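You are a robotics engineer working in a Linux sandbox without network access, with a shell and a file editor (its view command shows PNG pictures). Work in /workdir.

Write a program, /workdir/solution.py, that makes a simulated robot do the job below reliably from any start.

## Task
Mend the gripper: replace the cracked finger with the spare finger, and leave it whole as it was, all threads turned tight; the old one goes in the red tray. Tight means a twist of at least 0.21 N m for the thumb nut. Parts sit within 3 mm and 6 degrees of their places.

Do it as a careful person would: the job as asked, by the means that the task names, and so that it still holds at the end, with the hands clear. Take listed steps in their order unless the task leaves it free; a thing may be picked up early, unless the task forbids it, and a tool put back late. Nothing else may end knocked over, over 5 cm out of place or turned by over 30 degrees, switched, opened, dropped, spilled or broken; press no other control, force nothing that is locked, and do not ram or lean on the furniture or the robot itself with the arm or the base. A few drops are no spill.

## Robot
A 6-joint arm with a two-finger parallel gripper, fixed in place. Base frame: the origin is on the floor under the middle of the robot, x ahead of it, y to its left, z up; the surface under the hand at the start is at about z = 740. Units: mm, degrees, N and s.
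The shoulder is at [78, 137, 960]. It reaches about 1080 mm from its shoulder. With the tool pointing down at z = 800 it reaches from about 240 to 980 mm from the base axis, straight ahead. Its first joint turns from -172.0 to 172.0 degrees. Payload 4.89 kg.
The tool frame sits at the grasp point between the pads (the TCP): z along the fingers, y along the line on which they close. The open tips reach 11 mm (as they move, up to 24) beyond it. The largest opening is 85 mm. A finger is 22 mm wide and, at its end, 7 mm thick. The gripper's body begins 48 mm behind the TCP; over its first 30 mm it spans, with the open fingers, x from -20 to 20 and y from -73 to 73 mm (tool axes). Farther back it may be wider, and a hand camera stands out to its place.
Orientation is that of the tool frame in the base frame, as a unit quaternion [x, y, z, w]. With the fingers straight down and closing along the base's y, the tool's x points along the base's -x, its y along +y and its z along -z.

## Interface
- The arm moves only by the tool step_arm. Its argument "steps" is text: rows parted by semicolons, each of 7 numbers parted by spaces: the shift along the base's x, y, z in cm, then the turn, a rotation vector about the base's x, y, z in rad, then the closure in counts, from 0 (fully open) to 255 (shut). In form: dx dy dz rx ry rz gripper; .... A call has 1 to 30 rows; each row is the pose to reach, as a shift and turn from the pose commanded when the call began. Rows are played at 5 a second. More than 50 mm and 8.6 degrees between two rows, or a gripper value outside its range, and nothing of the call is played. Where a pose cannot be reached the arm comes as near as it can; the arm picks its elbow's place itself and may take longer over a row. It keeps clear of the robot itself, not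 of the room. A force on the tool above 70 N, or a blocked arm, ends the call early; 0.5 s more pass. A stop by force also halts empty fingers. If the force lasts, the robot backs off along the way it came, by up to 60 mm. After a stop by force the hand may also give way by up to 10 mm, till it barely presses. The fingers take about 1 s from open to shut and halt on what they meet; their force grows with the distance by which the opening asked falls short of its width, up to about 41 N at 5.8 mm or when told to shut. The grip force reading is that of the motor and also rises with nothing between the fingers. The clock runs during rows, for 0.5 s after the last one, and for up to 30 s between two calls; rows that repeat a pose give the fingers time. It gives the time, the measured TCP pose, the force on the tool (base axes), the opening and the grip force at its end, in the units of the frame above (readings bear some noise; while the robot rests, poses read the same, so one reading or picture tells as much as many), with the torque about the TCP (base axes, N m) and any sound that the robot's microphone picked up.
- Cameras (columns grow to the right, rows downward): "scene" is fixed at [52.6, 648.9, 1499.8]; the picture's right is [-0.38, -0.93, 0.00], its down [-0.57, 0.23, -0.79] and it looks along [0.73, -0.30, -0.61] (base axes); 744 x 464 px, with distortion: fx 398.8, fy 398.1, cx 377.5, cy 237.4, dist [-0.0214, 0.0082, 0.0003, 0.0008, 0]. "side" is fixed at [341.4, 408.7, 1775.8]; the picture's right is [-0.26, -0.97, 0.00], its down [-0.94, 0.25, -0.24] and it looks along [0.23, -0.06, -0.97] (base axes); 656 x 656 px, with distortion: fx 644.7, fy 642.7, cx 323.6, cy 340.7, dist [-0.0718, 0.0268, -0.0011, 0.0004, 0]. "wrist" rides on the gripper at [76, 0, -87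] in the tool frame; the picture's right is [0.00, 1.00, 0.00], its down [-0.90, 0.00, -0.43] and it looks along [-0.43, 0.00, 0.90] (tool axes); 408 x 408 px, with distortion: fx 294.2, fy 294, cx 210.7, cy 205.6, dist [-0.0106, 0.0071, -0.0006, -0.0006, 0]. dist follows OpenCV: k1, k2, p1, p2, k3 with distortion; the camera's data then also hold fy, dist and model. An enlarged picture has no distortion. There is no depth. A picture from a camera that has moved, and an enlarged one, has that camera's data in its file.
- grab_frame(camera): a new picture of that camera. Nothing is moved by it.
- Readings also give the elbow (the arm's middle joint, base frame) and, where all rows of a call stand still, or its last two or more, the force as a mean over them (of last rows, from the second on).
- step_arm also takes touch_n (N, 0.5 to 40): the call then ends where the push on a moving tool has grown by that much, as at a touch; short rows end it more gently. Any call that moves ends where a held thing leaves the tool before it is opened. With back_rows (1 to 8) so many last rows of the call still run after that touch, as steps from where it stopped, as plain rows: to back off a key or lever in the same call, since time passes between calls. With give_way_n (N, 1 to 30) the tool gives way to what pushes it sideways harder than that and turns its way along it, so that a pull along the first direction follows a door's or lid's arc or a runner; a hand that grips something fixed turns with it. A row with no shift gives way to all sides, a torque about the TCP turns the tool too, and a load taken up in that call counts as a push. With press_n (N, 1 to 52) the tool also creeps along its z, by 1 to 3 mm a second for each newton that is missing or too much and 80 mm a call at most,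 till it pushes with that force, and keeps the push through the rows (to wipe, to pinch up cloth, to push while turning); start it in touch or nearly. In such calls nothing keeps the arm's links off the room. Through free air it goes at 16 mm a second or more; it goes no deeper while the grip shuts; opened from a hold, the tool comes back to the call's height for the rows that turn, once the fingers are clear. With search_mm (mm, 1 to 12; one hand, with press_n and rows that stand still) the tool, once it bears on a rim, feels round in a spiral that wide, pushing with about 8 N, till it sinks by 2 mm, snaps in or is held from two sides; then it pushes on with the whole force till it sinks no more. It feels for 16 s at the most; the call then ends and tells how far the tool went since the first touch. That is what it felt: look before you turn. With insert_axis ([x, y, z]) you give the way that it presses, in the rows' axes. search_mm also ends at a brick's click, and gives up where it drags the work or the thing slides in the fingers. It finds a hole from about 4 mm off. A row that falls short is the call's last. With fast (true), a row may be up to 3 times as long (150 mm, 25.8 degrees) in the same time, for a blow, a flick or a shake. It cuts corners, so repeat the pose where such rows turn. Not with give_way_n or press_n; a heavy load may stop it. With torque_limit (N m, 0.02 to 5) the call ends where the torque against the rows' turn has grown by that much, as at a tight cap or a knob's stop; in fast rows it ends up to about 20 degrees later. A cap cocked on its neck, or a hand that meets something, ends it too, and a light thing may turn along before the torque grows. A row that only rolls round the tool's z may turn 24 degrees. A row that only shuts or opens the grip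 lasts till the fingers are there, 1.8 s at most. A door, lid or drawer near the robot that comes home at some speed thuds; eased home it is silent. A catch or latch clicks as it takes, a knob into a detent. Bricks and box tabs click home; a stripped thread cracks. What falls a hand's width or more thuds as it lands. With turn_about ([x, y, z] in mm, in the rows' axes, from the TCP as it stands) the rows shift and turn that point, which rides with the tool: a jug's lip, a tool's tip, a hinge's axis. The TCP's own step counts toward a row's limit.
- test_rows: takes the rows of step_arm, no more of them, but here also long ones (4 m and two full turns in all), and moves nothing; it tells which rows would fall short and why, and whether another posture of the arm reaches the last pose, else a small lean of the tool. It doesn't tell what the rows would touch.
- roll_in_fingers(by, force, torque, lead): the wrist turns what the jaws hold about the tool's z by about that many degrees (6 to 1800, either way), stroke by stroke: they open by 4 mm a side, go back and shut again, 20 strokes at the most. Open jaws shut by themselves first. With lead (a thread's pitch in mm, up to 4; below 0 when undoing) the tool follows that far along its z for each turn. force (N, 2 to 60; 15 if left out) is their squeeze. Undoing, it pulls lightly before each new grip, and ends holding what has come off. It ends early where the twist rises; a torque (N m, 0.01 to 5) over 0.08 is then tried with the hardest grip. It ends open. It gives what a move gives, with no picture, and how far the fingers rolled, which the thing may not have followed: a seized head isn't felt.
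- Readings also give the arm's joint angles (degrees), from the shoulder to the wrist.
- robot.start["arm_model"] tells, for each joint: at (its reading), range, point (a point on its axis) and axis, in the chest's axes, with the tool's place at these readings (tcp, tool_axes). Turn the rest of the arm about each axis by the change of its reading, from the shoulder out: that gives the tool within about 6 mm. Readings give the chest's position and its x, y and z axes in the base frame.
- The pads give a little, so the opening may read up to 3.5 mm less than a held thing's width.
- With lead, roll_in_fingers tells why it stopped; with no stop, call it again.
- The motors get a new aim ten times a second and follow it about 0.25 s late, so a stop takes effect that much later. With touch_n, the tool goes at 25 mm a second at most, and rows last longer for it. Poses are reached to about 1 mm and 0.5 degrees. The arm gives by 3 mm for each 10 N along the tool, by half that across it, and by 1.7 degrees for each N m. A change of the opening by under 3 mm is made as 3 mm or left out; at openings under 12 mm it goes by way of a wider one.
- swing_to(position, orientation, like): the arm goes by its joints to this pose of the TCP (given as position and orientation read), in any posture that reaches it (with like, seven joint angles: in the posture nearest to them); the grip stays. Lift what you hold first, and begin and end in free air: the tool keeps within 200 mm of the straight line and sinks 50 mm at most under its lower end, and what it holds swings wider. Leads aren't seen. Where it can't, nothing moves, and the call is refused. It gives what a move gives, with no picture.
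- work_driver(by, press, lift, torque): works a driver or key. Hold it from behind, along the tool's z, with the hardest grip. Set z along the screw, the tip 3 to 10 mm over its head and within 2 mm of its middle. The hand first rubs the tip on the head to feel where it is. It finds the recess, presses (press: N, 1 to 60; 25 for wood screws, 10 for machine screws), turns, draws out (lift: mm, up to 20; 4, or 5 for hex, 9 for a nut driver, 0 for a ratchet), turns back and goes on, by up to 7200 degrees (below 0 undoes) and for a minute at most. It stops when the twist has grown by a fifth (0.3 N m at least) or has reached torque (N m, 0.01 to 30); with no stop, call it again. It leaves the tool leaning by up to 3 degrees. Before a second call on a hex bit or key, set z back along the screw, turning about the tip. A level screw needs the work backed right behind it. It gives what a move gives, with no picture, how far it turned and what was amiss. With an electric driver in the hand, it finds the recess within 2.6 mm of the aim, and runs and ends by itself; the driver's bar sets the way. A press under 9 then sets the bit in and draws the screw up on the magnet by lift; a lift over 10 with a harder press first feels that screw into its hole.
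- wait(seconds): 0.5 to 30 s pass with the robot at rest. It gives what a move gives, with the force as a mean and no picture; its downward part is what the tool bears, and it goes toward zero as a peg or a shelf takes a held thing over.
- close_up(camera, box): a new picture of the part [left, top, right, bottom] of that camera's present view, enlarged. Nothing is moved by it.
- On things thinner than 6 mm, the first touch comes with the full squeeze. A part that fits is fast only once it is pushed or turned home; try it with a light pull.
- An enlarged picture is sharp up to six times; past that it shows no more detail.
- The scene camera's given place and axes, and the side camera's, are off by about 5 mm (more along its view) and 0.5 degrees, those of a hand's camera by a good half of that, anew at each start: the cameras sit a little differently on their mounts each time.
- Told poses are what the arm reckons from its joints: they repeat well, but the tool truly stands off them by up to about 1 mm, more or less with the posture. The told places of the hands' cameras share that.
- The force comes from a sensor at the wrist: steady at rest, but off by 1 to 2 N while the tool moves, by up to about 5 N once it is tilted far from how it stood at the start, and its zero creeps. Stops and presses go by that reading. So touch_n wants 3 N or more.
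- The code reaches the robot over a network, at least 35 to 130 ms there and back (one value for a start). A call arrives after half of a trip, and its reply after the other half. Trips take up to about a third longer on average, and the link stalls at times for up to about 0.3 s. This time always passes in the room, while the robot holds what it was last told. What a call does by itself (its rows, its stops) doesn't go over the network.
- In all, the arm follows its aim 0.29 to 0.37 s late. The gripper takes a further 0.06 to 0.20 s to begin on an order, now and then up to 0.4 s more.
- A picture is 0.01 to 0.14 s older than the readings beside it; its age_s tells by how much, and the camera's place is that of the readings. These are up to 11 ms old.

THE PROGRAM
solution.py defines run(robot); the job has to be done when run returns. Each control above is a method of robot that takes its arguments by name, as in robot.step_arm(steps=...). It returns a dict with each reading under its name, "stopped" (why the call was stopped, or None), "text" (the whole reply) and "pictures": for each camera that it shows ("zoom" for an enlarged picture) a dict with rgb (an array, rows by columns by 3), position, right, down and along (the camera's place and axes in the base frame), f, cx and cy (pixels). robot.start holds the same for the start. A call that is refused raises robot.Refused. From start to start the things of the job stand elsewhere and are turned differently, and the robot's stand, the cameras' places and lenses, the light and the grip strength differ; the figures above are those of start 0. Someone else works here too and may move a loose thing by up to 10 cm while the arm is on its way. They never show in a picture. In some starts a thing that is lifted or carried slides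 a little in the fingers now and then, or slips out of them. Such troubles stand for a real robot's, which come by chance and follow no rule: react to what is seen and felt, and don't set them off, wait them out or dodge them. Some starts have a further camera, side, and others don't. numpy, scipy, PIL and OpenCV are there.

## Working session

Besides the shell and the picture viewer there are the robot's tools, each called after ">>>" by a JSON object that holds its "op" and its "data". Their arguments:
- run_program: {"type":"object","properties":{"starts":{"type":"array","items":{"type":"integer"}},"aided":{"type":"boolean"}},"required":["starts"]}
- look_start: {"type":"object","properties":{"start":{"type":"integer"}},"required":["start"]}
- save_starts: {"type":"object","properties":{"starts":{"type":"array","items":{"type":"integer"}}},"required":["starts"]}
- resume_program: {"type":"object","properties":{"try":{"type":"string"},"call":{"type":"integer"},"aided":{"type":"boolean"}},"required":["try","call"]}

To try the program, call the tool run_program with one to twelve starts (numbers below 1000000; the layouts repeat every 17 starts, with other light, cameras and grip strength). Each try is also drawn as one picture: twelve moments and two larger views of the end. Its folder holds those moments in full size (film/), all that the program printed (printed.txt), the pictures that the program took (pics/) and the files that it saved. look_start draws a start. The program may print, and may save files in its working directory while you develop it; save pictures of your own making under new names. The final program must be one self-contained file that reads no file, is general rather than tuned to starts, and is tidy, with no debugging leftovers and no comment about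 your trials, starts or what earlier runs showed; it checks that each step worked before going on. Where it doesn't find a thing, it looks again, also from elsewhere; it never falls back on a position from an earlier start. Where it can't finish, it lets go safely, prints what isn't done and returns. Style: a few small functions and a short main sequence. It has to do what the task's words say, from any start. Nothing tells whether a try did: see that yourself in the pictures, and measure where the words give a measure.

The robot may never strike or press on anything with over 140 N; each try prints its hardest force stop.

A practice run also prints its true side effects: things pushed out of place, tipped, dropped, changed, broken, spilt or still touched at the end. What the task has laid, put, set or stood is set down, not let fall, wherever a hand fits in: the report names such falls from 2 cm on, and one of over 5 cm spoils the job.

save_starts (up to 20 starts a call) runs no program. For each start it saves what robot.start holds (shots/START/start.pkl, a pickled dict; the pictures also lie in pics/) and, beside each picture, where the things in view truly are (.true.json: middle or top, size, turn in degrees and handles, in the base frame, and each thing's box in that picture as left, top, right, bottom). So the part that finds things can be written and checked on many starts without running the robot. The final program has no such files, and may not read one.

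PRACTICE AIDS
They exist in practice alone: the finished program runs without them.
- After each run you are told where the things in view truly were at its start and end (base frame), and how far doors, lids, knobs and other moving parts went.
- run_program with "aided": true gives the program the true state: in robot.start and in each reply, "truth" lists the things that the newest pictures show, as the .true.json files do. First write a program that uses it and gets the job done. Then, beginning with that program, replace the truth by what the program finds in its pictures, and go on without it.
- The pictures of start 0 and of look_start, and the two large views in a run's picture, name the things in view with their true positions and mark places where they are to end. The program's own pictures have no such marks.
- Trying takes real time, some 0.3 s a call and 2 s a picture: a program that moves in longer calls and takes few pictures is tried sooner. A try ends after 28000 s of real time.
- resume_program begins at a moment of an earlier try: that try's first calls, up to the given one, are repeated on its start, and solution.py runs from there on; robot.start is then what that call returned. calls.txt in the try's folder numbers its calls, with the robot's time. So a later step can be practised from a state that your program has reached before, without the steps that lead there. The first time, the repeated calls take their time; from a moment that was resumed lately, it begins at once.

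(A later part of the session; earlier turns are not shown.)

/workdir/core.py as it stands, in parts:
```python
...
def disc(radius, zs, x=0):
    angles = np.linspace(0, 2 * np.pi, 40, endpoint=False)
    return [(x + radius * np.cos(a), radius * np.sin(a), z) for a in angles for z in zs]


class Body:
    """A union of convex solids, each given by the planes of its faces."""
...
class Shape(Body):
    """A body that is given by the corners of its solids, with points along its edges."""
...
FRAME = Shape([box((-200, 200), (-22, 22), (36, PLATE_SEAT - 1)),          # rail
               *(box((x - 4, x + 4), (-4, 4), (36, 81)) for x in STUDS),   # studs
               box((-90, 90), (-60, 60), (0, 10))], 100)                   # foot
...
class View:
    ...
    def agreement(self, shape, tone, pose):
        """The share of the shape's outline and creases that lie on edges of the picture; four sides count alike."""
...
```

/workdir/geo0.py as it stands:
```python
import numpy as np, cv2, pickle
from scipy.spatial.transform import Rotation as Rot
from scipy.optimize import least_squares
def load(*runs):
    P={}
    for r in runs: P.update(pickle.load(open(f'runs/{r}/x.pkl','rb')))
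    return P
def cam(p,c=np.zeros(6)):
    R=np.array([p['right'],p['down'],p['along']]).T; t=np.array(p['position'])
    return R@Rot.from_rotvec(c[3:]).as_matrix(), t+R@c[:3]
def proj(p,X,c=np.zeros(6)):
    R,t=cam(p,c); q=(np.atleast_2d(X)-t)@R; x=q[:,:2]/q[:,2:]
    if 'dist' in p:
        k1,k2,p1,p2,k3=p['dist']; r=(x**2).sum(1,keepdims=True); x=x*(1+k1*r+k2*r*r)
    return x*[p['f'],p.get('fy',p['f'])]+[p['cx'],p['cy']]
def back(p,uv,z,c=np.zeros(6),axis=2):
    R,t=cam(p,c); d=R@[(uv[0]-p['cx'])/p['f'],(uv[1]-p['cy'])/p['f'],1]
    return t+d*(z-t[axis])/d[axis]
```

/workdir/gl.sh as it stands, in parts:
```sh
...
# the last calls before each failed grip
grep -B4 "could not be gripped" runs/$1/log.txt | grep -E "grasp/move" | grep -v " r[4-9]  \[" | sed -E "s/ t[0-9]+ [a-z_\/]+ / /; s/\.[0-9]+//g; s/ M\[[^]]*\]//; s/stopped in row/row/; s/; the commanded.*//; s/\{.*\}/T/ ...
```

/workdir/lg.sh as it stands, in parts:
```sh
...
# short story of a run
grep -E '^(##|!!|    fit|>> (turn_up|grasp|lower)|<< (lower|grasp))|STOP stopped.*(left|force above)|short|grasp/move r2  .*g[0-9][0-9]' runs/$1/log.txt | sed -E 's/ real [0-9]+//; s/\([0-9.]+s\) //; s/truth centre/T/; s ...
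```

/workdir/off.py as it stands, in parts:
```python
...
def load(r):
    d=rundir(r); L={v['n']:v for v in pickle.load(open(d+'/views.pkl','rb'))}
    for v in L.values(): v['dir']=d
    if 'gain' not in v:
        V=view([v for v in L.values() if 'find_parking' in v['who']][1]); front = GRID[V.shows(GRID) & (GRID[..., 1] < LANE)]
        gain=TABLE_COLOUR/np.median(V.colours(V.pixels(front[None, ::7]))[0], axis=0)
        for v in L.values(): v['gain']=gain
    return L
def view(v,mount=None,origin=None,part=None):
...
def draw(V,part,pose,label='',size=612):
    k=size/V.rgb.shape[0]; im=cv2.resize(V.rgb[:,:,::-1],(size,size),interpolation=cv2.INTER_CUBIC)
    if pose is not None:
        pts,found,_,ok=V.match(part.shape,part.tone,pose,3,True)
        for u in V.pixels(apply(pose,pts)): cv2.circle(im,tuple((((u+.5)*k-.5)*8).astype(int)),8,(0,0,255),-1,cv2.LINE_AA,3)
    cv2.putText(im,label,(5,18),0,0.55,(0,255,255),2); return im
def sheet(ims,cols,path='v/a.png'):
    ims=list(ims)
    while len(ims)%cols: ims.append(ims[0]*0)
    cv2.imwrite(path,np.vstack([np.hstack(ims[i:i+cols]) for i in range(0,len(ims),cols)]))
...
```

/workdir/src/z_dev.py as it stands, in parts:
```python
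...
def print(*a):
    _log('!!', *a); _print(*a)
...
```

```bash
cd /workdir && for s in 5; do echo == $s; awk '/^## DROP/{buf=""} {buf=buf $0 "\n"} END{printf "%s", buf}' runs/022_start$s/log.txt | grep -v "grab_frame\|close_up\|find_parking\|^    \['\|survey/move" | grep -v "look_round.*  $" | sed -E 's/ real [0-9]+//; s/; the commanded.*//; s/ M\[[^]]*\]//' | cut -c1-230 | head -50; done
```

```text
== 5
## DROP cracked finger [65.00 0.00 73.00 | yaw 180.00 zx 0.00 zy 0.00]
262 t722 set_down/carry/move r5  [65.14 -27.83 111.40 | yaw -179.65 zx 0.08 zy -0.40] F[1.0, -0.6, 0.1] w24.4 g0  
263 t723 set_down/carry/move r1  [65.54 -28.73 115.20 | yaw -179.57 zx 0.08 zy -0.57] F[-2.2, -0.7, 9.0] w10.7 g35  
!! Setback: the cracked finger did not get to its place.
264 t726 set_down/carry/move r14  [55.75 -66.34 92.50 | yaw -179.57 zx 0.00 zy -0.32] F[-0.1, -0.2, 0.5] w3.0 g0 STOP stopped in row 5: the held thing left the tool
!! Setback: the cracked finger did not get to its place.
>> discard ['cracked finger']
>> find_tray []
277 t755 look_round/travel/move r19  [-262.97 -7.95 268.60 | yaw 48.57 zx 13.98 zy -7.03] F[-0.6, -0.2, 0.5] w84.7 g0  ['out of reach, approached as far as the arm can: row 10 (row 10: joint 3 at its end (1 is at the shoulder); sh
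<< find_tray ('[-236.03 25.13 0.00 | yaw 65.43 zx 0.00 zy 0.00]', [])
>> tray_place ['[-236.03 25.13 0.00 | yaw 65.43 zx 0.00 zy 0.00]']
<< tray_place [-236.03 25.13 4.00 | yaw 5.43 zx 0.00 zy 0.00]
>> search ['cracked finger', '']
    fit cracked finger [46.29 -139.38 13.62 | yaw 154.21 zx 25.50 zy 63.15] tilt 98 agree [0.74 0.66 0.66] (10.2s) truth centre [  57.97 -115.24   10.  ] yaw -26 tilt 98 z [-7. 27.]
<< search [46.29 -139.38 13.62 | yaw 154.21 zx 25.50 zy 63.15]
    trays ['[-233.34 26.90 0.00 | yaw 65.77 zx 0.00 zy 0.00]', '[284.60 -74.99 0.00 | yaw 4.57 zx 0.00 zy 0.00]']
>> turn_up ['cracked finger', '[46.29 -139.38 13.62 | yaw 154.21 zx 25.50 zy 63.15]', 'plain False w58 [65.50 -118.96 39.06 | yaw 154.24 zx 43.62 zy -19.45]']
>> grasp ['cracked finger', '[46.29 -139.38 13.62 | yaw 154.21 zx 25.50 zy 63.15]', '[65.50 -118.96 39.06 | yaw -25.76 zx -43.62 zy 19.45]', '']
296 t816 turn_up/grasp/move r1  [59.07 -115.14 150.90 | yaw -179.98 zx 0.16 zy -0.16] F[0.2, -1.1, 0.7] w75.5 g0  
297 t820 grasp/travel/move r16  [96.78 -134.32 69.10 | yaw 154.09 zx 43.64 zy -19.46] F[-3.1, 0.4, 0.0] w75.5 g0  
298 t821 grasp/align/move r2  [96.88 -133.42 68.00 | yaw 154.09 zx 43.64 zy -19.46] F[-3.3, 0.7, 0.3] w75.5 g0  
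299 t822 grasp/align/move r2  [96.88 -134.42 68.00 | yaw 154.15 zx 43.54 zy -19.53] F[-3.3, 0.1, -0.2] w75.5 g0  
300 t825 turn_up/grasp/move r10 {'touch_n': 8} [65.67 -119.33 39.10 | yaw 154.09 zx 43.64 zy -19.46] F[-3.1, 0.5, 0.0] w75.5 g0  
301 t826 turn_up/grasp/move r2  [65.47 -119.13 39.20 | yaw 154.09 zx 43.64 zy -19.46] F[-3.2, 0.4, 0.1] w47.7 g0  
302 t829 turn_up/grasp/move r6  [96.48 -134.02 67.60 | yaw 154.21 zx 43.73 zy -19.53] F[-3.0, 0.7, 0.0] w75.5 g0  
!! Setback: the cracked finger could not be gripped.
>> discard ['cracked finger']
>> find_tray []
315 t858 look_round/travel/move r19  [-264.07 -2.65 269.60 | yaw 43.06 zx 14.50 zy -7.97] F[-1.3, -0.5, 0.7] w84.7 g0  ['out of reach, approached as far as the arm can: row 9 (row 9: joint 3 at its end (1 is at the shoulder); shor
<< find_tray ('[-235.79 25.27 0.00 | yaw 65.56 zx 0.00 zy 0.00]', [])
>> tray_place ['[-235.79 25.27 0.00 | yaw 65.56 zx 0.00 zy 0.00]']
<< tray_place [-235.79 25.27 4.00 | yaw 5.56 zx 0.00 zy 0.00]
>> search ['cracked finger', '']
    fit cracked finger [46.84 -137.00 13.67 | yaw 153.84 zx 25.86 zy 62.78] tilt 98 agree [0.66 0.6  0.66] (6.6s) truth centre [  58.97 -112.24   10.  ] yaw -26 tilt 98 z [-7. 27.]
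<< search [46.84 -137.00 13.67 | yaw 153.84 zx 25.86 zy 62.78]
    trays ['[-235.79 25.27 0.00 | yaw 65.56 zx 0.00 zy 0.00]', '[285.73 -74.85 0.00 | yaw 4.97 zx 0.00 zy 0.00]']
>> turn_up ['cracked finger', '[46.84 -137.00 13.67 | yaw 153.84 zx 25.86 zy 62.78]', 'plain False w51 [58.62 -112.99 27.94 | yaw -26.12 zx 0.00 zy 0.00]']
>> grasp ['cracked finger', '[46.84 -137.00 13.67 | yaw 153.84 zx 25.86 zy 62.78]', '[58.62 -112.99 27.94 | yaw 153.88 zx 0.00 zy 0.00]', '']
334 t917 turn_up/grasp/move r1  [59.47 -113.14 149.60 | yaw 179.86 zx 0.08 zy -0.08] F[0.1, -0.1, 0.7] w68.8 g0  
335 t922 grasp/travel/move r20  [58.77 -112.94 149.20 | yaw 29.10 zx -0.20 zy 0.12] F[0.1, -1.2, 0.6] w68.8 g0  
336 t925 grasp/travel/move r12  [58.57 -112.64 72.20 | yaw -25.97 zx 0.07 zy 0.32] F[0.2, -1.2, 1.3] w68.8 g0  
337 t926 grasp/align/move r2  [58.67 -113.94 73.30 | yaw -26.48 zx -0.04 zy -0.16] F[0.5, -1.2, 0.6] w68.8 g0  
338 t927 grasp/align/move r2  [58.87 -112.84 72.40 | yaw -25.97 zx 0.02 zy -0.26] F[0.2, -1.2, 0.8] w68.8 g0  
339 t930 turn_up/grasp/move r10 {'touch_n': 8} [58.77 -112.54 27.50 | yaw -25.97 zx 0.02 zy -0.26] F[0.2, -0.4, 1.1] w68.8 g0  
340 t931 turn_up/grasp/move r2  [58.77 -112.64 27.90 | yaw -25.97 zx 0.02 zy -0.26] F[0.1, -0.5, 2.0] w52.2 g43  
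<< grasp [-0.00 -26.74 14.27 | yaw -179.96 zx -0.00 zy -82.07]
341 t941 turn_up/carry/move r22  [18.18 -146.15 56.10 | yaw 121.96 zx 0.28 zy -0.16] F[0.5, -0.7, 0.2] w52.2 g43  
342 t945 turn_up/carry/move r20  [-22.00 -179.06 55.90 | yaw -89.98 zx -0.23 zy 0.11] F[0.2, -1.1, 0.2] w52.2 g43  
343 t947 set_down/carry/move r3  [-22.00 -178.96 55.90 | yaw -89.98 zx -0.23 zy 0.11] F[0.1, -1.0, 0.2] w52.2 g43  
>> lower ['[-48.74 -180.00 14.31 | yaw 89.96 zx 82.07 zy -0.00]', '']
```

```bash
cd /workdir && for s in 13 11 3 4; do echo == $s; awk '/^## DROP/{buf=""} {buf=buf $0 "\n"} END{printf "%s", buf}' runs/022_start$s/log.txt | grep  "fit\|turn_up \|grasp/move\|align" | sed -E 's/ real [0-9]+//; s/; the commanded.*//; s/ M\[[^]]*\]//' | cut -c1-200 | head -6; done; cat e8.py
```

```text
== 13
    fit keeper plate [0.74 -80.93 28.19 | yaw -3.77 zx -0.80 zy -12.31] tilt 168 agree [0.78 0.73 0.78] (11.6s) truth centre [  0.96 -83.05  22.  ] yaw -4 tilt 167 z [10. 34.]
>> turn_up ['keeper plate', '[0.74 -80.93 28.19 | yaw -3.77 zx -0.80 zy -12.31]', 'plain True w48 [0.79 -80.08 39.69 | yaw 176.23 zx 0.80 zy 12.31]']
203 t609 turn_up/grasp/move r1  [-0.94 -79.35 150.00 | yaw -179.87 zx 0.23 zy -0.11] F[-0.3, 0.0, -0.4] w65.6 g0  
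205 t612 grasp/align/move r2  [1.86 -69.25 90.20 | yaw 175.98 zx 0.82 zy 10.42] F[-2.7, 7.8, 29.1] w66.0 g2  
206 t614 grasp/align/move r2  [1.66 -69.05 89.10 | yaw 175.90 zx 0.47 zy 9.97] F[-3.1, 11.0, 42.9] w66.3 g3  
207 t615 turn_up/grasp/move r9 {'touch_n': 8} [1.46 -68.25 86.40 | yaw 175.79 zx 0.31 zy 8.59] F[0.4, 0.8, 0.3] w65.6 g0 STOP stopped in row 3: the force on the tool changed by as much as was asked
== 11
    fit keeper plate [1.47 -76.99 11.69 | yaw 178.71 zx 2.86 zy -3.75] tilt 5 agree [0.78 0.75 0.77] (5.5s) truth centre [  1.75 -76.4   19.  ] yaw -1 tilt 4 z [ 0. 38.]
429 t1150 fetch/grasp/move r1  [-5.75 -76.71 149.70 | yaw -179.77 zx 0.24 zy 0.08] F[0.3, 0.1, 0.1] w65.9 g0  
431 t1154 grasp/align/move r2  [4.75 -81.19 74.30 | yaw 178.78 zx 2.96 zy -3.68] F[0.7, -0.5, 0.0] w65.9 g0  
432 t1156 fetch/grasp/move r9 {'touch_n': 8} [2.75 -78.60 50.60 | yaw 178.80 zx 2.95 zy -4.16] F[-0.6, 0.1, 1.9] w65.9 g0 STOP stopped in row 8: the force on the tool changed by as much as was asked
433 t1158 fetch/grasp/move r6  [6.25 -82.39 95.00 | yaw 178.77 zx 2.71 zy -3.59] F[0.0, 0.0, -0.6] w65.9 g0  
    fit keeper plate [2.07 -77.05 11.84 | yaw 178.66 zx 2.95 zy -4.05] tilt 5 agree [0.8  0.72 0.74] (7.8s) truth centre [  1.75 -76.4   19.  ] yaw -1 tilt 4 z [ 0. 38.]
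== 3
    fit keeper plate [4.43 -89.93 12.58 | yaw 173.80 zx -3.67 zy -1.50] tilt 4 agree [0.78 0.69 0.76] (8.9s) truth centre [  4.19 -89.84  20.  ] yaw -6 tilt 4 z [ 1. 39.]
288 t790 fetch/grasp/move r1  [10.99 -87.64 150.00 | yaw -179.68 zx -0.08 zy 0.24] F[-0.2, -0.3, 0.2] w65.7 g0  
290 t793 grasp/align/move r2  [-0.11 -92.04 74.80 | yaw 173.68 zx -3.91 zy -1.65] F[0.1, 0.0, 0.7] w65.7 g0  
291 t794 grasp/align/move r2  [0.89 -91.14 75.90 | yaw 173.69 zx -3.42 zy -1.68] F[-0.4, 0.2, 0.1] w65.7 g0  
292 t797 fetch/grasp/move r10 {'touch_n': 8} [3.49 -91.04 38.70 | yaw 173.62 zx -3.42 zy -1.68] F[-1.5, -0.8, 1.1] w65.7 g0 STOP stopped in row 10: the force on the tool changed by as much as was aske
293 t798 fetch/grasp/move r5  [0.79 -91.74 83.30 | yaw 173.69 zx -3.42 zy -1.68] F[-0.2, 0.3, 0.0] w65.7 g0  
== 4
    fit right thumb nut [109.58 -35.59 18.37 | yaw 2.02 zx -0.05 zy -0.05] tilt 180 agree [0.85 0.9  0.82] (9.8s) truth centre [108.98 -35.85   9.  ] yaw -33 tilt 180 z [ 0. 18.]
>> turn_up ['right thumb nut', '[109.58 -35.59 18.37 | yaw 2.02 zx -0.05 zy -0.05]', 'plain False w30 [109.57 -50.03 40.04 | yaw 90.00 zx -0.00 zy -50.00]']
174 t511 turn_up/grasp/move r1  [105.18 -34.95 150.20 | yaw 179.84 zx -0.08 zy 0.24] F[0.1, 0.2, 1.0] w47.9 g0  
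176 t518 grasp/align/move r2  [109.18 -84.75 69.20 | yaw 90.32 zx 0.10 zy -49.80] F[-0.2, -1.6, 0.8] w47.9 g0  
177 t519 grasp/align/move r2  [109.18 -84.85 69.10 | yaw 89.20 zx 0.01 zy -50.31] F[-0.1, -1.8, 1.1] w47.9 g0  
178 t522 turn_up/grasp/move r10 {'touch_n': 8} [109.88 -49.65 39.70 | yaw 89.20 zx 0.01 zy -50.31] F[0.2, -1.4, 0.9] w47.9 g0  
from off import *
# usage: e8.py size cols run:first:count ...   views after the given call, with the fit drawn
size,cols=int(sys.argv[1]),int(sys.argv[2]); ims=[]
for a in sys.argv[3:]:
    r,s,spec=a.split(':'); L=load(r+':'+s)
    for one in spec.split(','):
        first,count=map(int,(one+'+1').split('+')[:2])
        for n in [k for k in L if k>=first][:count]:
            v=L[n]; f=fit_of(L,n); V=view(v,part=f and part_of(f['part']))
            ims.append(draw(V,f and PARTS[f['part']],f and f['pose'],'%s:%d%s'%(s,n,' FAIL' if f and f['pose'] is None else ''),size))
sheet(ims,cols)
```

```bash
cd /workdir && awk '/^343 t947/{p=1} p' runs/022_start5/log.txt | grep -v "grab_frame\|close_up\|find_parking\|^    \['\|survey/move" | grep -v "look_round.*  $" | sed -E 's/ real [0-9]+//; s/; the commanded.*//; s/ M\[[^]]*\]//' | cut -c1-200 | head -14; python e8.py 300 4 022:5:346+4 022:3:283+3 022:11:424+1
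```

```text
343 t947 set_down/carry/move r3  [-22.00 -178.96 55.90 | yaw -89.98 zx -0.23 zy 0.11] F[0.1, -1.0, 0.2] w52.2 g43  
>> lower ['[-48.74 -180.00 14.31 | yaw 89.96 zx 82.07 zy -0.00]', '']
344 t948 lower/align/move r2  [-22.10 -180.36 56.70 | yaw -89.98 zx 0.34 zy 0.11] F[0.4, -0.7, 0.0] w52.2 g43  
345 t949 lower/align/move r2  [-22.20 -180.46 56.60 | yaw -89.98 zx -0.34 zy -0.46] F[0.4, -0.5, 0.9] w52.2 g43  
346 t952 set_down/lower/move r15 {'touch_n': 5} [-22.20 -179.86 28.00 | yaw -89.98 zx -0.34 zy -0.34] F[0.2, -1.0, 1.8] w52.2 g43 STOP stopped in row 15: the force on the tool changed by as much as wa
<< lower -0.5876188780552489
347 t954 set_down/release/move r6  [-21.80 -180.26 72.90 | yaw -89.98 zx -0.34 zy -0.46] F[0.2, -0.4, 0.2] w69.9 g0  
<< turn_up None
>> search ['cracked finger', '']
    fit cracked finger None tilt -1 agree [0.06 0.09 0.05] (9.1s) truth centre [ -45.   -194.27  141.  ] yaw -180 tilt 97 z [124. 158.]
    fit cracked finger None tilt -1 agree [0.06 0.1  0.03] (10.3s) truth centre [-205.95 -318.33  141.  ] yaw -180 tilt 97 z [125. 157.]
    fit cracked finger None tilt -1 agree [0.11 0.07 0.04] (8.4s) truth centre [   7.02 -235.25  141.  ] yaw -180 tilt 96 z [125. 157.]
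    fit cracked finger None tilt -1 agree [0.08 0.07 0.07] (8.5s) truth centre [-163.94 -348.32  140.  ] yaw -180 tilt 96 z [125. 156.]
    fit cracked finger None tilt -1 agree [0.03 0.04 0.03] (8.2s) truth centre [ 168.06 -348.2   140.  ] yaw -180 tilt 95 z [125. 155.]
```

View /workdir/v/a.png

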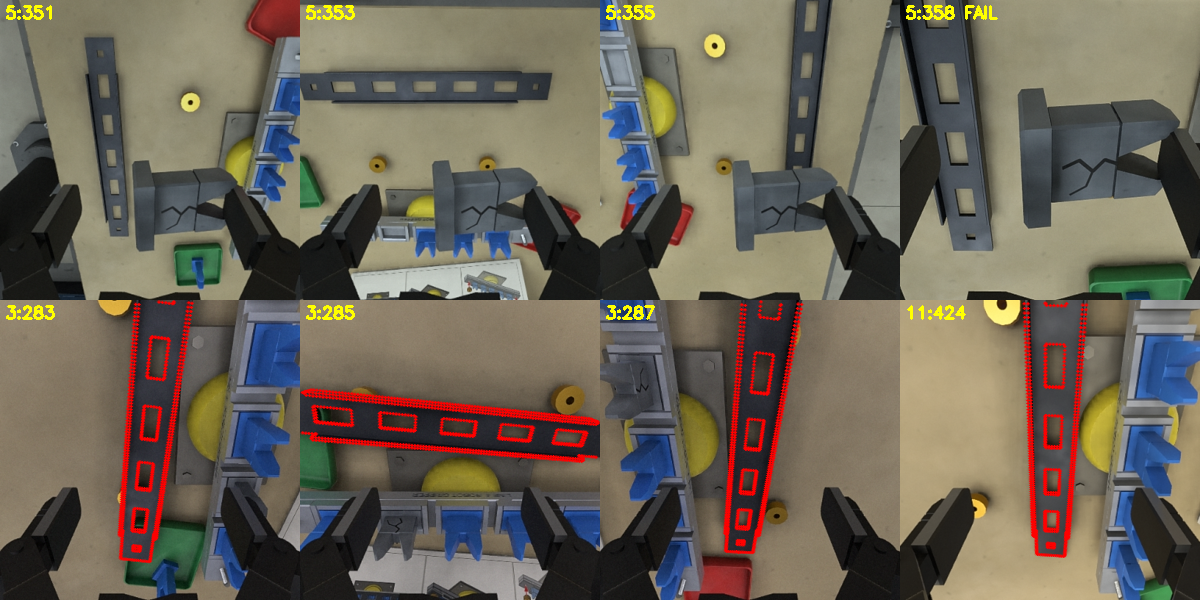

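```bash
cd /workdir && cat off.py | head -40; cat > e14.py <<'E'
from off import *
L=load('022:3'); L2=load('023:12')
Vs=[view(L[n]) for n in (283,285,287)]+[view(L2[n]) for n in L2 if 'find_parking' in L2[n]['who'] or 'survey' in L2[n]['who']][:3]
for V in Vs: V.blockers = V.blockers+Body(FRAME.planes[:1])
for z0,z1 in ((10,20),(10,26),(10,30),(10,36)):
    print(z0,z1,[round(float(np.mean([V.agreement(Shape([disc(r,(z0,z1))]),brass,np.eye(4)) for V in Vs])),2) for r in (44,46,48,50,52,54,56)])
ims=[draw(V,Shape([disc(52,(10,30))]),np.eye(4),'',400) for V in Vs[:3]]
sheet(ims,3)
E
python e14.py
```

```text
from core import *
import pickle,sys,time,glob
np.set_printoptions(precision=2,suppress=True,linewidth=200)
PARTS={p.name:p for p in (*NUTS,PLATE,SPARE,CRACKED,RED_TRAY,GREEN_TRAY,RAIL,HUB)}
def part_of(n): return PARTS.get(n,SPARE._replace(name=n))
def pp(T): return 'None' if T is None else '[%.2f %.2f %.2f | yaw %.2f zx %.2f zy %.2f]' % (*T[:3, 3], yaw_of(T), np.degrees(np.arcsin(T[0, 2])), np.degrees(np.arcsin(T[1, 2])))
def rundir(r): return glob.glob('runs/%03d_start%s'%(int(str(r).split(':')[0]),(str(r)+':*').split(':')[1]))[0]
def load(r):
    d=rundir(r); L={v['n']:v for v in pickle.load(open(d+'/views.pkl','rb'))}
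    for v in L.values(): v['dir']=d
    if 'gain' not in v:
        V=view([v for v in L.values() if 'find_parking' in v['who']][1]); front = GRID[V.shows(GRID) & (GRID[..., 1] < LANE)]
        gain=TABLE_COLOUR/np.median(V.colours(V.pixels(front[None, ::7]))[0], axis=0)
        for v in L.values(): v['gain']=gain
    return L
def view(v,mount=None,origin=None,part=None):
    pic=dict(v['pic'],rgb=cv2.imread(v['dir']+'/x_%03d.png'%v['n'])[:,:,::-1].copy())
    o=v['origin'] if origin is None else origin
    tool=inv(o)@v['origin']@v['tool']; B=Body(hand_shape(v['width']).planes[:-1]).placed(tool)
    A=Body()
    if part:
        P={part_of(n):q for n,q in {'rail':np.eye(4),'hub':np.eye(4),**v['places']}.items() if n!=part.name}
        B=sum((p.shape.placed(q) for p,q in P.items()),B+LEAFLET); A=sum((p.shape.placed(q) for p,q in P.items() if p.tone is part.tone),A)
    V=View(pic,tool@(v['mount'] if mount is None else mount),v.get('gain',1),B,A); V.rgb=pic['rgb']; V.tool=tool; return V
def fit_of(L,n):
    ks=list(L); i=ks.index(n)
    for j in range(3):
        if i+j<len(ks):
            for f in L[ks[i+j]].get('fits',[]):
                if f['views']>j: return f
def views_of(L,n,f):
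    ks=list(L); i=ks.index(n); return [view(L[k],part=part_of(f['part'])) for k in ks[i+1-f['views']:i+1]]
def truth_of(v,part,near):
    out=[]
    for t in v['truth'] or []:
        if t['name'] in part.name or (part is SPARE and 'spare' in t['name']):
            c=apply(inv(v['origin']),t['centre']); out.append((norm(c-near),c,t['tilt'],wrap(t['yaw']-yaw_of(v['origin']))))
    return min(out,key=lambda o:o[0]) if out else None
def draw(V,part,pose,label='',size=612):
    k=size/V.rgb.shape[0]; im=cv2.resize(V.rgb[:,:,::-1],(size,size),interpolation=cv2.INTER_CUBIC)
10 20 [0.21, 0.11, 0.16, 0.85, 0.46, 0.16, 0.21]
10 26 [0.19, 0.11, 0.41, 0.7, 0.29, 0.17, 0.19]
10 30 [0.18, 0.22, 0.34, 0.65, 0.29, 0.15, 0.2]
10 36 [0.2, 0.21, 0.24, 0.6, 0.32, 0.17, 0.19]Traceback (most recent call last):
  File "/workdir/e14.py", line 7, in <module>
    ims=[draw(V,Shape([disc(52,(10,30))]),np.eye(4),'',400) for V in Vs[:3]]
         ~~~~^^^^^^^^^^^^^^^^^^^^^^^^^^^^^^^^^^^^^^^^^^^^^^
  File "/workdir/off.py", line 42, in draw
    pts,found,_,ok=V.match(part.shape,part.tone,pose,3,True)
                           ^^^^^^^^^^
AttributeError: 'Shape' object has no attribute 'shape'
```

```bash
cd /workdir && grep -H "out of reach" runs/02[23]_*/log.txt | sed -E 's/ F\[.*g[0-9]+ //; s/runs.//; s/.log.txt//' | cut -c1-330; cat g2.py | head -30; cat smoke.py
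```

```text
022_start12:104 t294 look_round/travel/move r23  [-376.91 -105.93 160.10 | yaw 165.55 zx 2.53 zy -3.84] ['out of reach, approached as far as the arm can: row 4 (row 4: joint 3 at its end (1 is at the shoulder); short by 6.0 mm and 6.0 degrees)']
022_start13:35 t71 look_round/travel/move r16  [276.55 -53.76 270.00 | yaw 99.67 zx -0.18 zy 0.15] ["out of reach, approached as far as the arm can: row 3 (row 3: the arm would meet the robot's body; short by 5.0 mm and 6.0 degrees)"]
022_start5:252 t689 look_round/travel/move r19  [-263.67 -4.45 269.30 | yaw 45.58 zx 14.70 zy -7.29] ['out of reach, approached as far as the arm can: row 9 (row 9: joint 3 at its end (1 is at the shoulder); short by 1.0 mm and 3.0 degrees)']
022_start5:277 t755 look_round/travel/move r19  [-262.97 -7.95 268.60 | yaw 48.57 zx 13.98 zy -7.03] ['out of reach, approached as far as the arm can: row 10 (row 10: joint 3 at its end (1 is at the shoulder); short by 3.0 mm and 6.0 degrees)']
022_start5:315 t858 look_round/travel/move r19  [-264.07 -2.65 269.60 | yaw 43.06 zx 14.50 zy -7.97] ['out of reach, approached as far as the arm can: row 9 (row 9: joint 3 at its end (1 is at the shoulder); short by 4.0 mm and 6.0 degrees)']
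022_start5:444 t1246 look_round/travel/move r23  [-414.86 -293.71 165.90 | yaw 154.87 zx 0.13 zy 1.71] ['out of reach, approached as far as the arm can: row 6 (row 6: joint 3 at its end (1 is at the shoulder); short by 6.0 mm and 4.0 degrees)']
022_start5:450 t1259 look_round/travel/move r23  [-203.67 6.97 249.00 | yaw 148.99 zx 0.69 zy -8.96] ['out of reach, approached as far as the arm can: row 6 (row 6: joint 3 at its end (1 is at the shoulder); short by 3.0 mm and 4.0 degrees)']
023_start13:35 t71 look_round/travel/move r16  [276.55 -53.99 270.00 | yaw 99.36 zx -0.03 zy 0.32] ["out of reach, approached as far as the arm can: row 3 (row 3: the arm would meet the robot's body; short by 5.0 mm and 6.0 degrees)"]
023_start5:143 t449 look_round/travel/move r19  [-265.70 -3.78 269.20 | yaw 42.92 zx 14.50 zy -8.24] ['out of reach, approached as far as the arm can: row 9 (row 9: joint 3 at its end (1 is at the shoulder); short by 4.0 mm and 6.0 degrees)']
from vis import *
import pickle,sys
from geo0 import load
from scipy.optimize import least_squares
P=load('002_start0','006_start0','007_start0')
def finger(q):
    fh,bl,bw,ch,cl,cw,vin,vtop,vz=q
    S=[box((-21,21),(-13,13),(0,fh)),box((-bl,bl),(-bw,bw),(fh,vz))]
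    for s in (-1,1):
        m=vin+(vtop-vin)*(ch-vz)/(56-vz)
        S.append(np.vstack([box((s*vin,s*bl),(-bw,bw),(vz,)),box((s*m,s*bl),(-bw,bw),(ch,)),box((s*vtop,s*cl),(-cw,cw),(56,))]))
    return S
def nut(q): return [disc(q[0],(q[1],18))]
def plate(q):
    hw,th,wl,ww,hole,rl,rin=q
    S=[]
    xs=[(-178,hole,hole)]+[(x,wl,ww) for x in (-130,-65,0,65,130)]+[(178,hole,hole)]
    left=-200
    for x,a,b in xs:
        S.append(box((left,x-a),(-hw,hw),(0,th)))
        for s in (-1,1): S.append(box((x-a,x+a),(s*b,s*hw),(0,th)))
        left=x+a
    S.append(box((left,200),(-hw,hw),(0,th)))
    for s in (-1,1): S.append(box((-rl,rl),(s*rin,s*24),(0,14)))
    return S
def F(x,y,z,yaw): return frame((x,y,z),(0,0,yaw))
items=[ # name, model, pose, pics, free
 ('spare',finger,F(589,42,744,-125),['sp0','sp1','dz_zoom']),
 ('f220',finger,F(640,220,792,-90),['s0','r0']),
 ('nutA',nut,F(640,172,806,0),['bz_zoom','cz_zoom']),
"""Run solution.py against a kinematic stand-in that hands back recorded pictures; fits are faked after calibration."""
import pickle,runpy,os,sys,numpy as np,tempfile
from scipy.spatial.transform import Rotation as Ro
C=pickle.load(open('/workdir/runs/012_start3/calls.pkl','rb')); os.chdir(tempfile.mkdtemp())
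G={'__name__':'s'}; exec(compile(open('/workdir/solution.py').read(),'solution.py','exec'),G)
class R:
    start=C[0]; Refused=KeyError
    def __init__(s): s.n=0; s.r=dict(C[0]); s.k=0
    def step_arm(s,steps,**k):
        rows=np.array([x.split() for x in steps.split(';')],float); assert len(rows)<=30
        d=np.diff(np.vstack([np.zeros(7),rows]),axis=0); assert np.linalg.norm(d[:,:3],axis=1).max()<=5
        l=rows[-1]; w=86-.337*l[6]; s.k+=1
        if l[6]>125 and l[6]!=getattr(s,'g',0) or (l[6]>125 and getattr(s,'c',0)): pass
        s.r=dict(s.r,position=list(np.add(s.r['position'],l[:3]*10)),orientation=list((Ro.from_rotvec(l[3:6])*Ro.from_quat(s.r['orientation'])).as_quat()),stopped=None,text='')
        h=G['_H'][0] if '_H' in G else None
        fr=sys._getframe(1); names=set()
        while fr: names.add(fr.f_code.co_name); fr=fr.f_back
        if w<getattr(s,'w',90)-15 and names&{'grasp','unscrew','run_down','tighten'} and w<40: s.c=1
        elif w>getattr(s,'w',90)+1: s.c=0
        s.w=w; s.r['gripper_width']=w+10*getattr(s,'c',0)
        if 'touch_n' in k and 'lower' in names: s.r['position'][2]+=8; s.r['stopped']='touch'
        if 'torque_limit' in k: s.r['stopped']='torque'
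        s.r['moment']=[0,0,0.5 if ('torque_limit' in k or ('tighten' in names and len(rows)==2 and s.c)) else 0]
        return s.r
    def pic(s,kind):
        who={f.name for f in __import__('traceback').extract_stack()}
        while s.n<24:
            s.n+=1
            if C[s.n][0]==kind: return C[s.n][1]
        return C[23 if kind=='grab_frame' else 17][1]
    def grab_frame(s,**k): return s.pic('grab_frame')
    def close_up(s,**k): return s.pic('close_up')
    def wait(s,**k): return s.r
    def swing_to(s,position,orientation,like): s.r=dict(s.r,position=position,orientation=orientation); return s.r
name='_best_fit' if '_best_fit' in G else 'best_fit'; real=G[name]
def fake(part,guesses,views,slack,*a,**k): real(part,guesses[:1],views,slack,*a,**k); return guesses[0]
G[name]=fake
G['clouds']=lambda part,views,place,real=G['clouds']: real(part,views,place)[:0]+([] if part is G['CRACKED'] and part in G['_H'][0].places and G['_H'][0].places[part][2,3]>40 else [np.mgrid[-12:13:4,-12:13:4,0:30:4].reshape(3,-1).T+(*place[:2],0.)])
def survey(hand,part,place,real=G['survey']): v=real(hand,part,place); hand.places[G['RED_TRAY']]=G['at'](-230,0,0,20); return v
G['survey']=survey
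if len(sys.argv)>1: exec(sys.argv[1],G)
G['run'](R())
if os.path.exists('log.txt'): os.system("grep -c . log.txt; grep -A30 Traceback log.txt | tail -8; grep '^>> [tdps]' log.txt | cut -c1-40 | tr '\\n' ';'")
```

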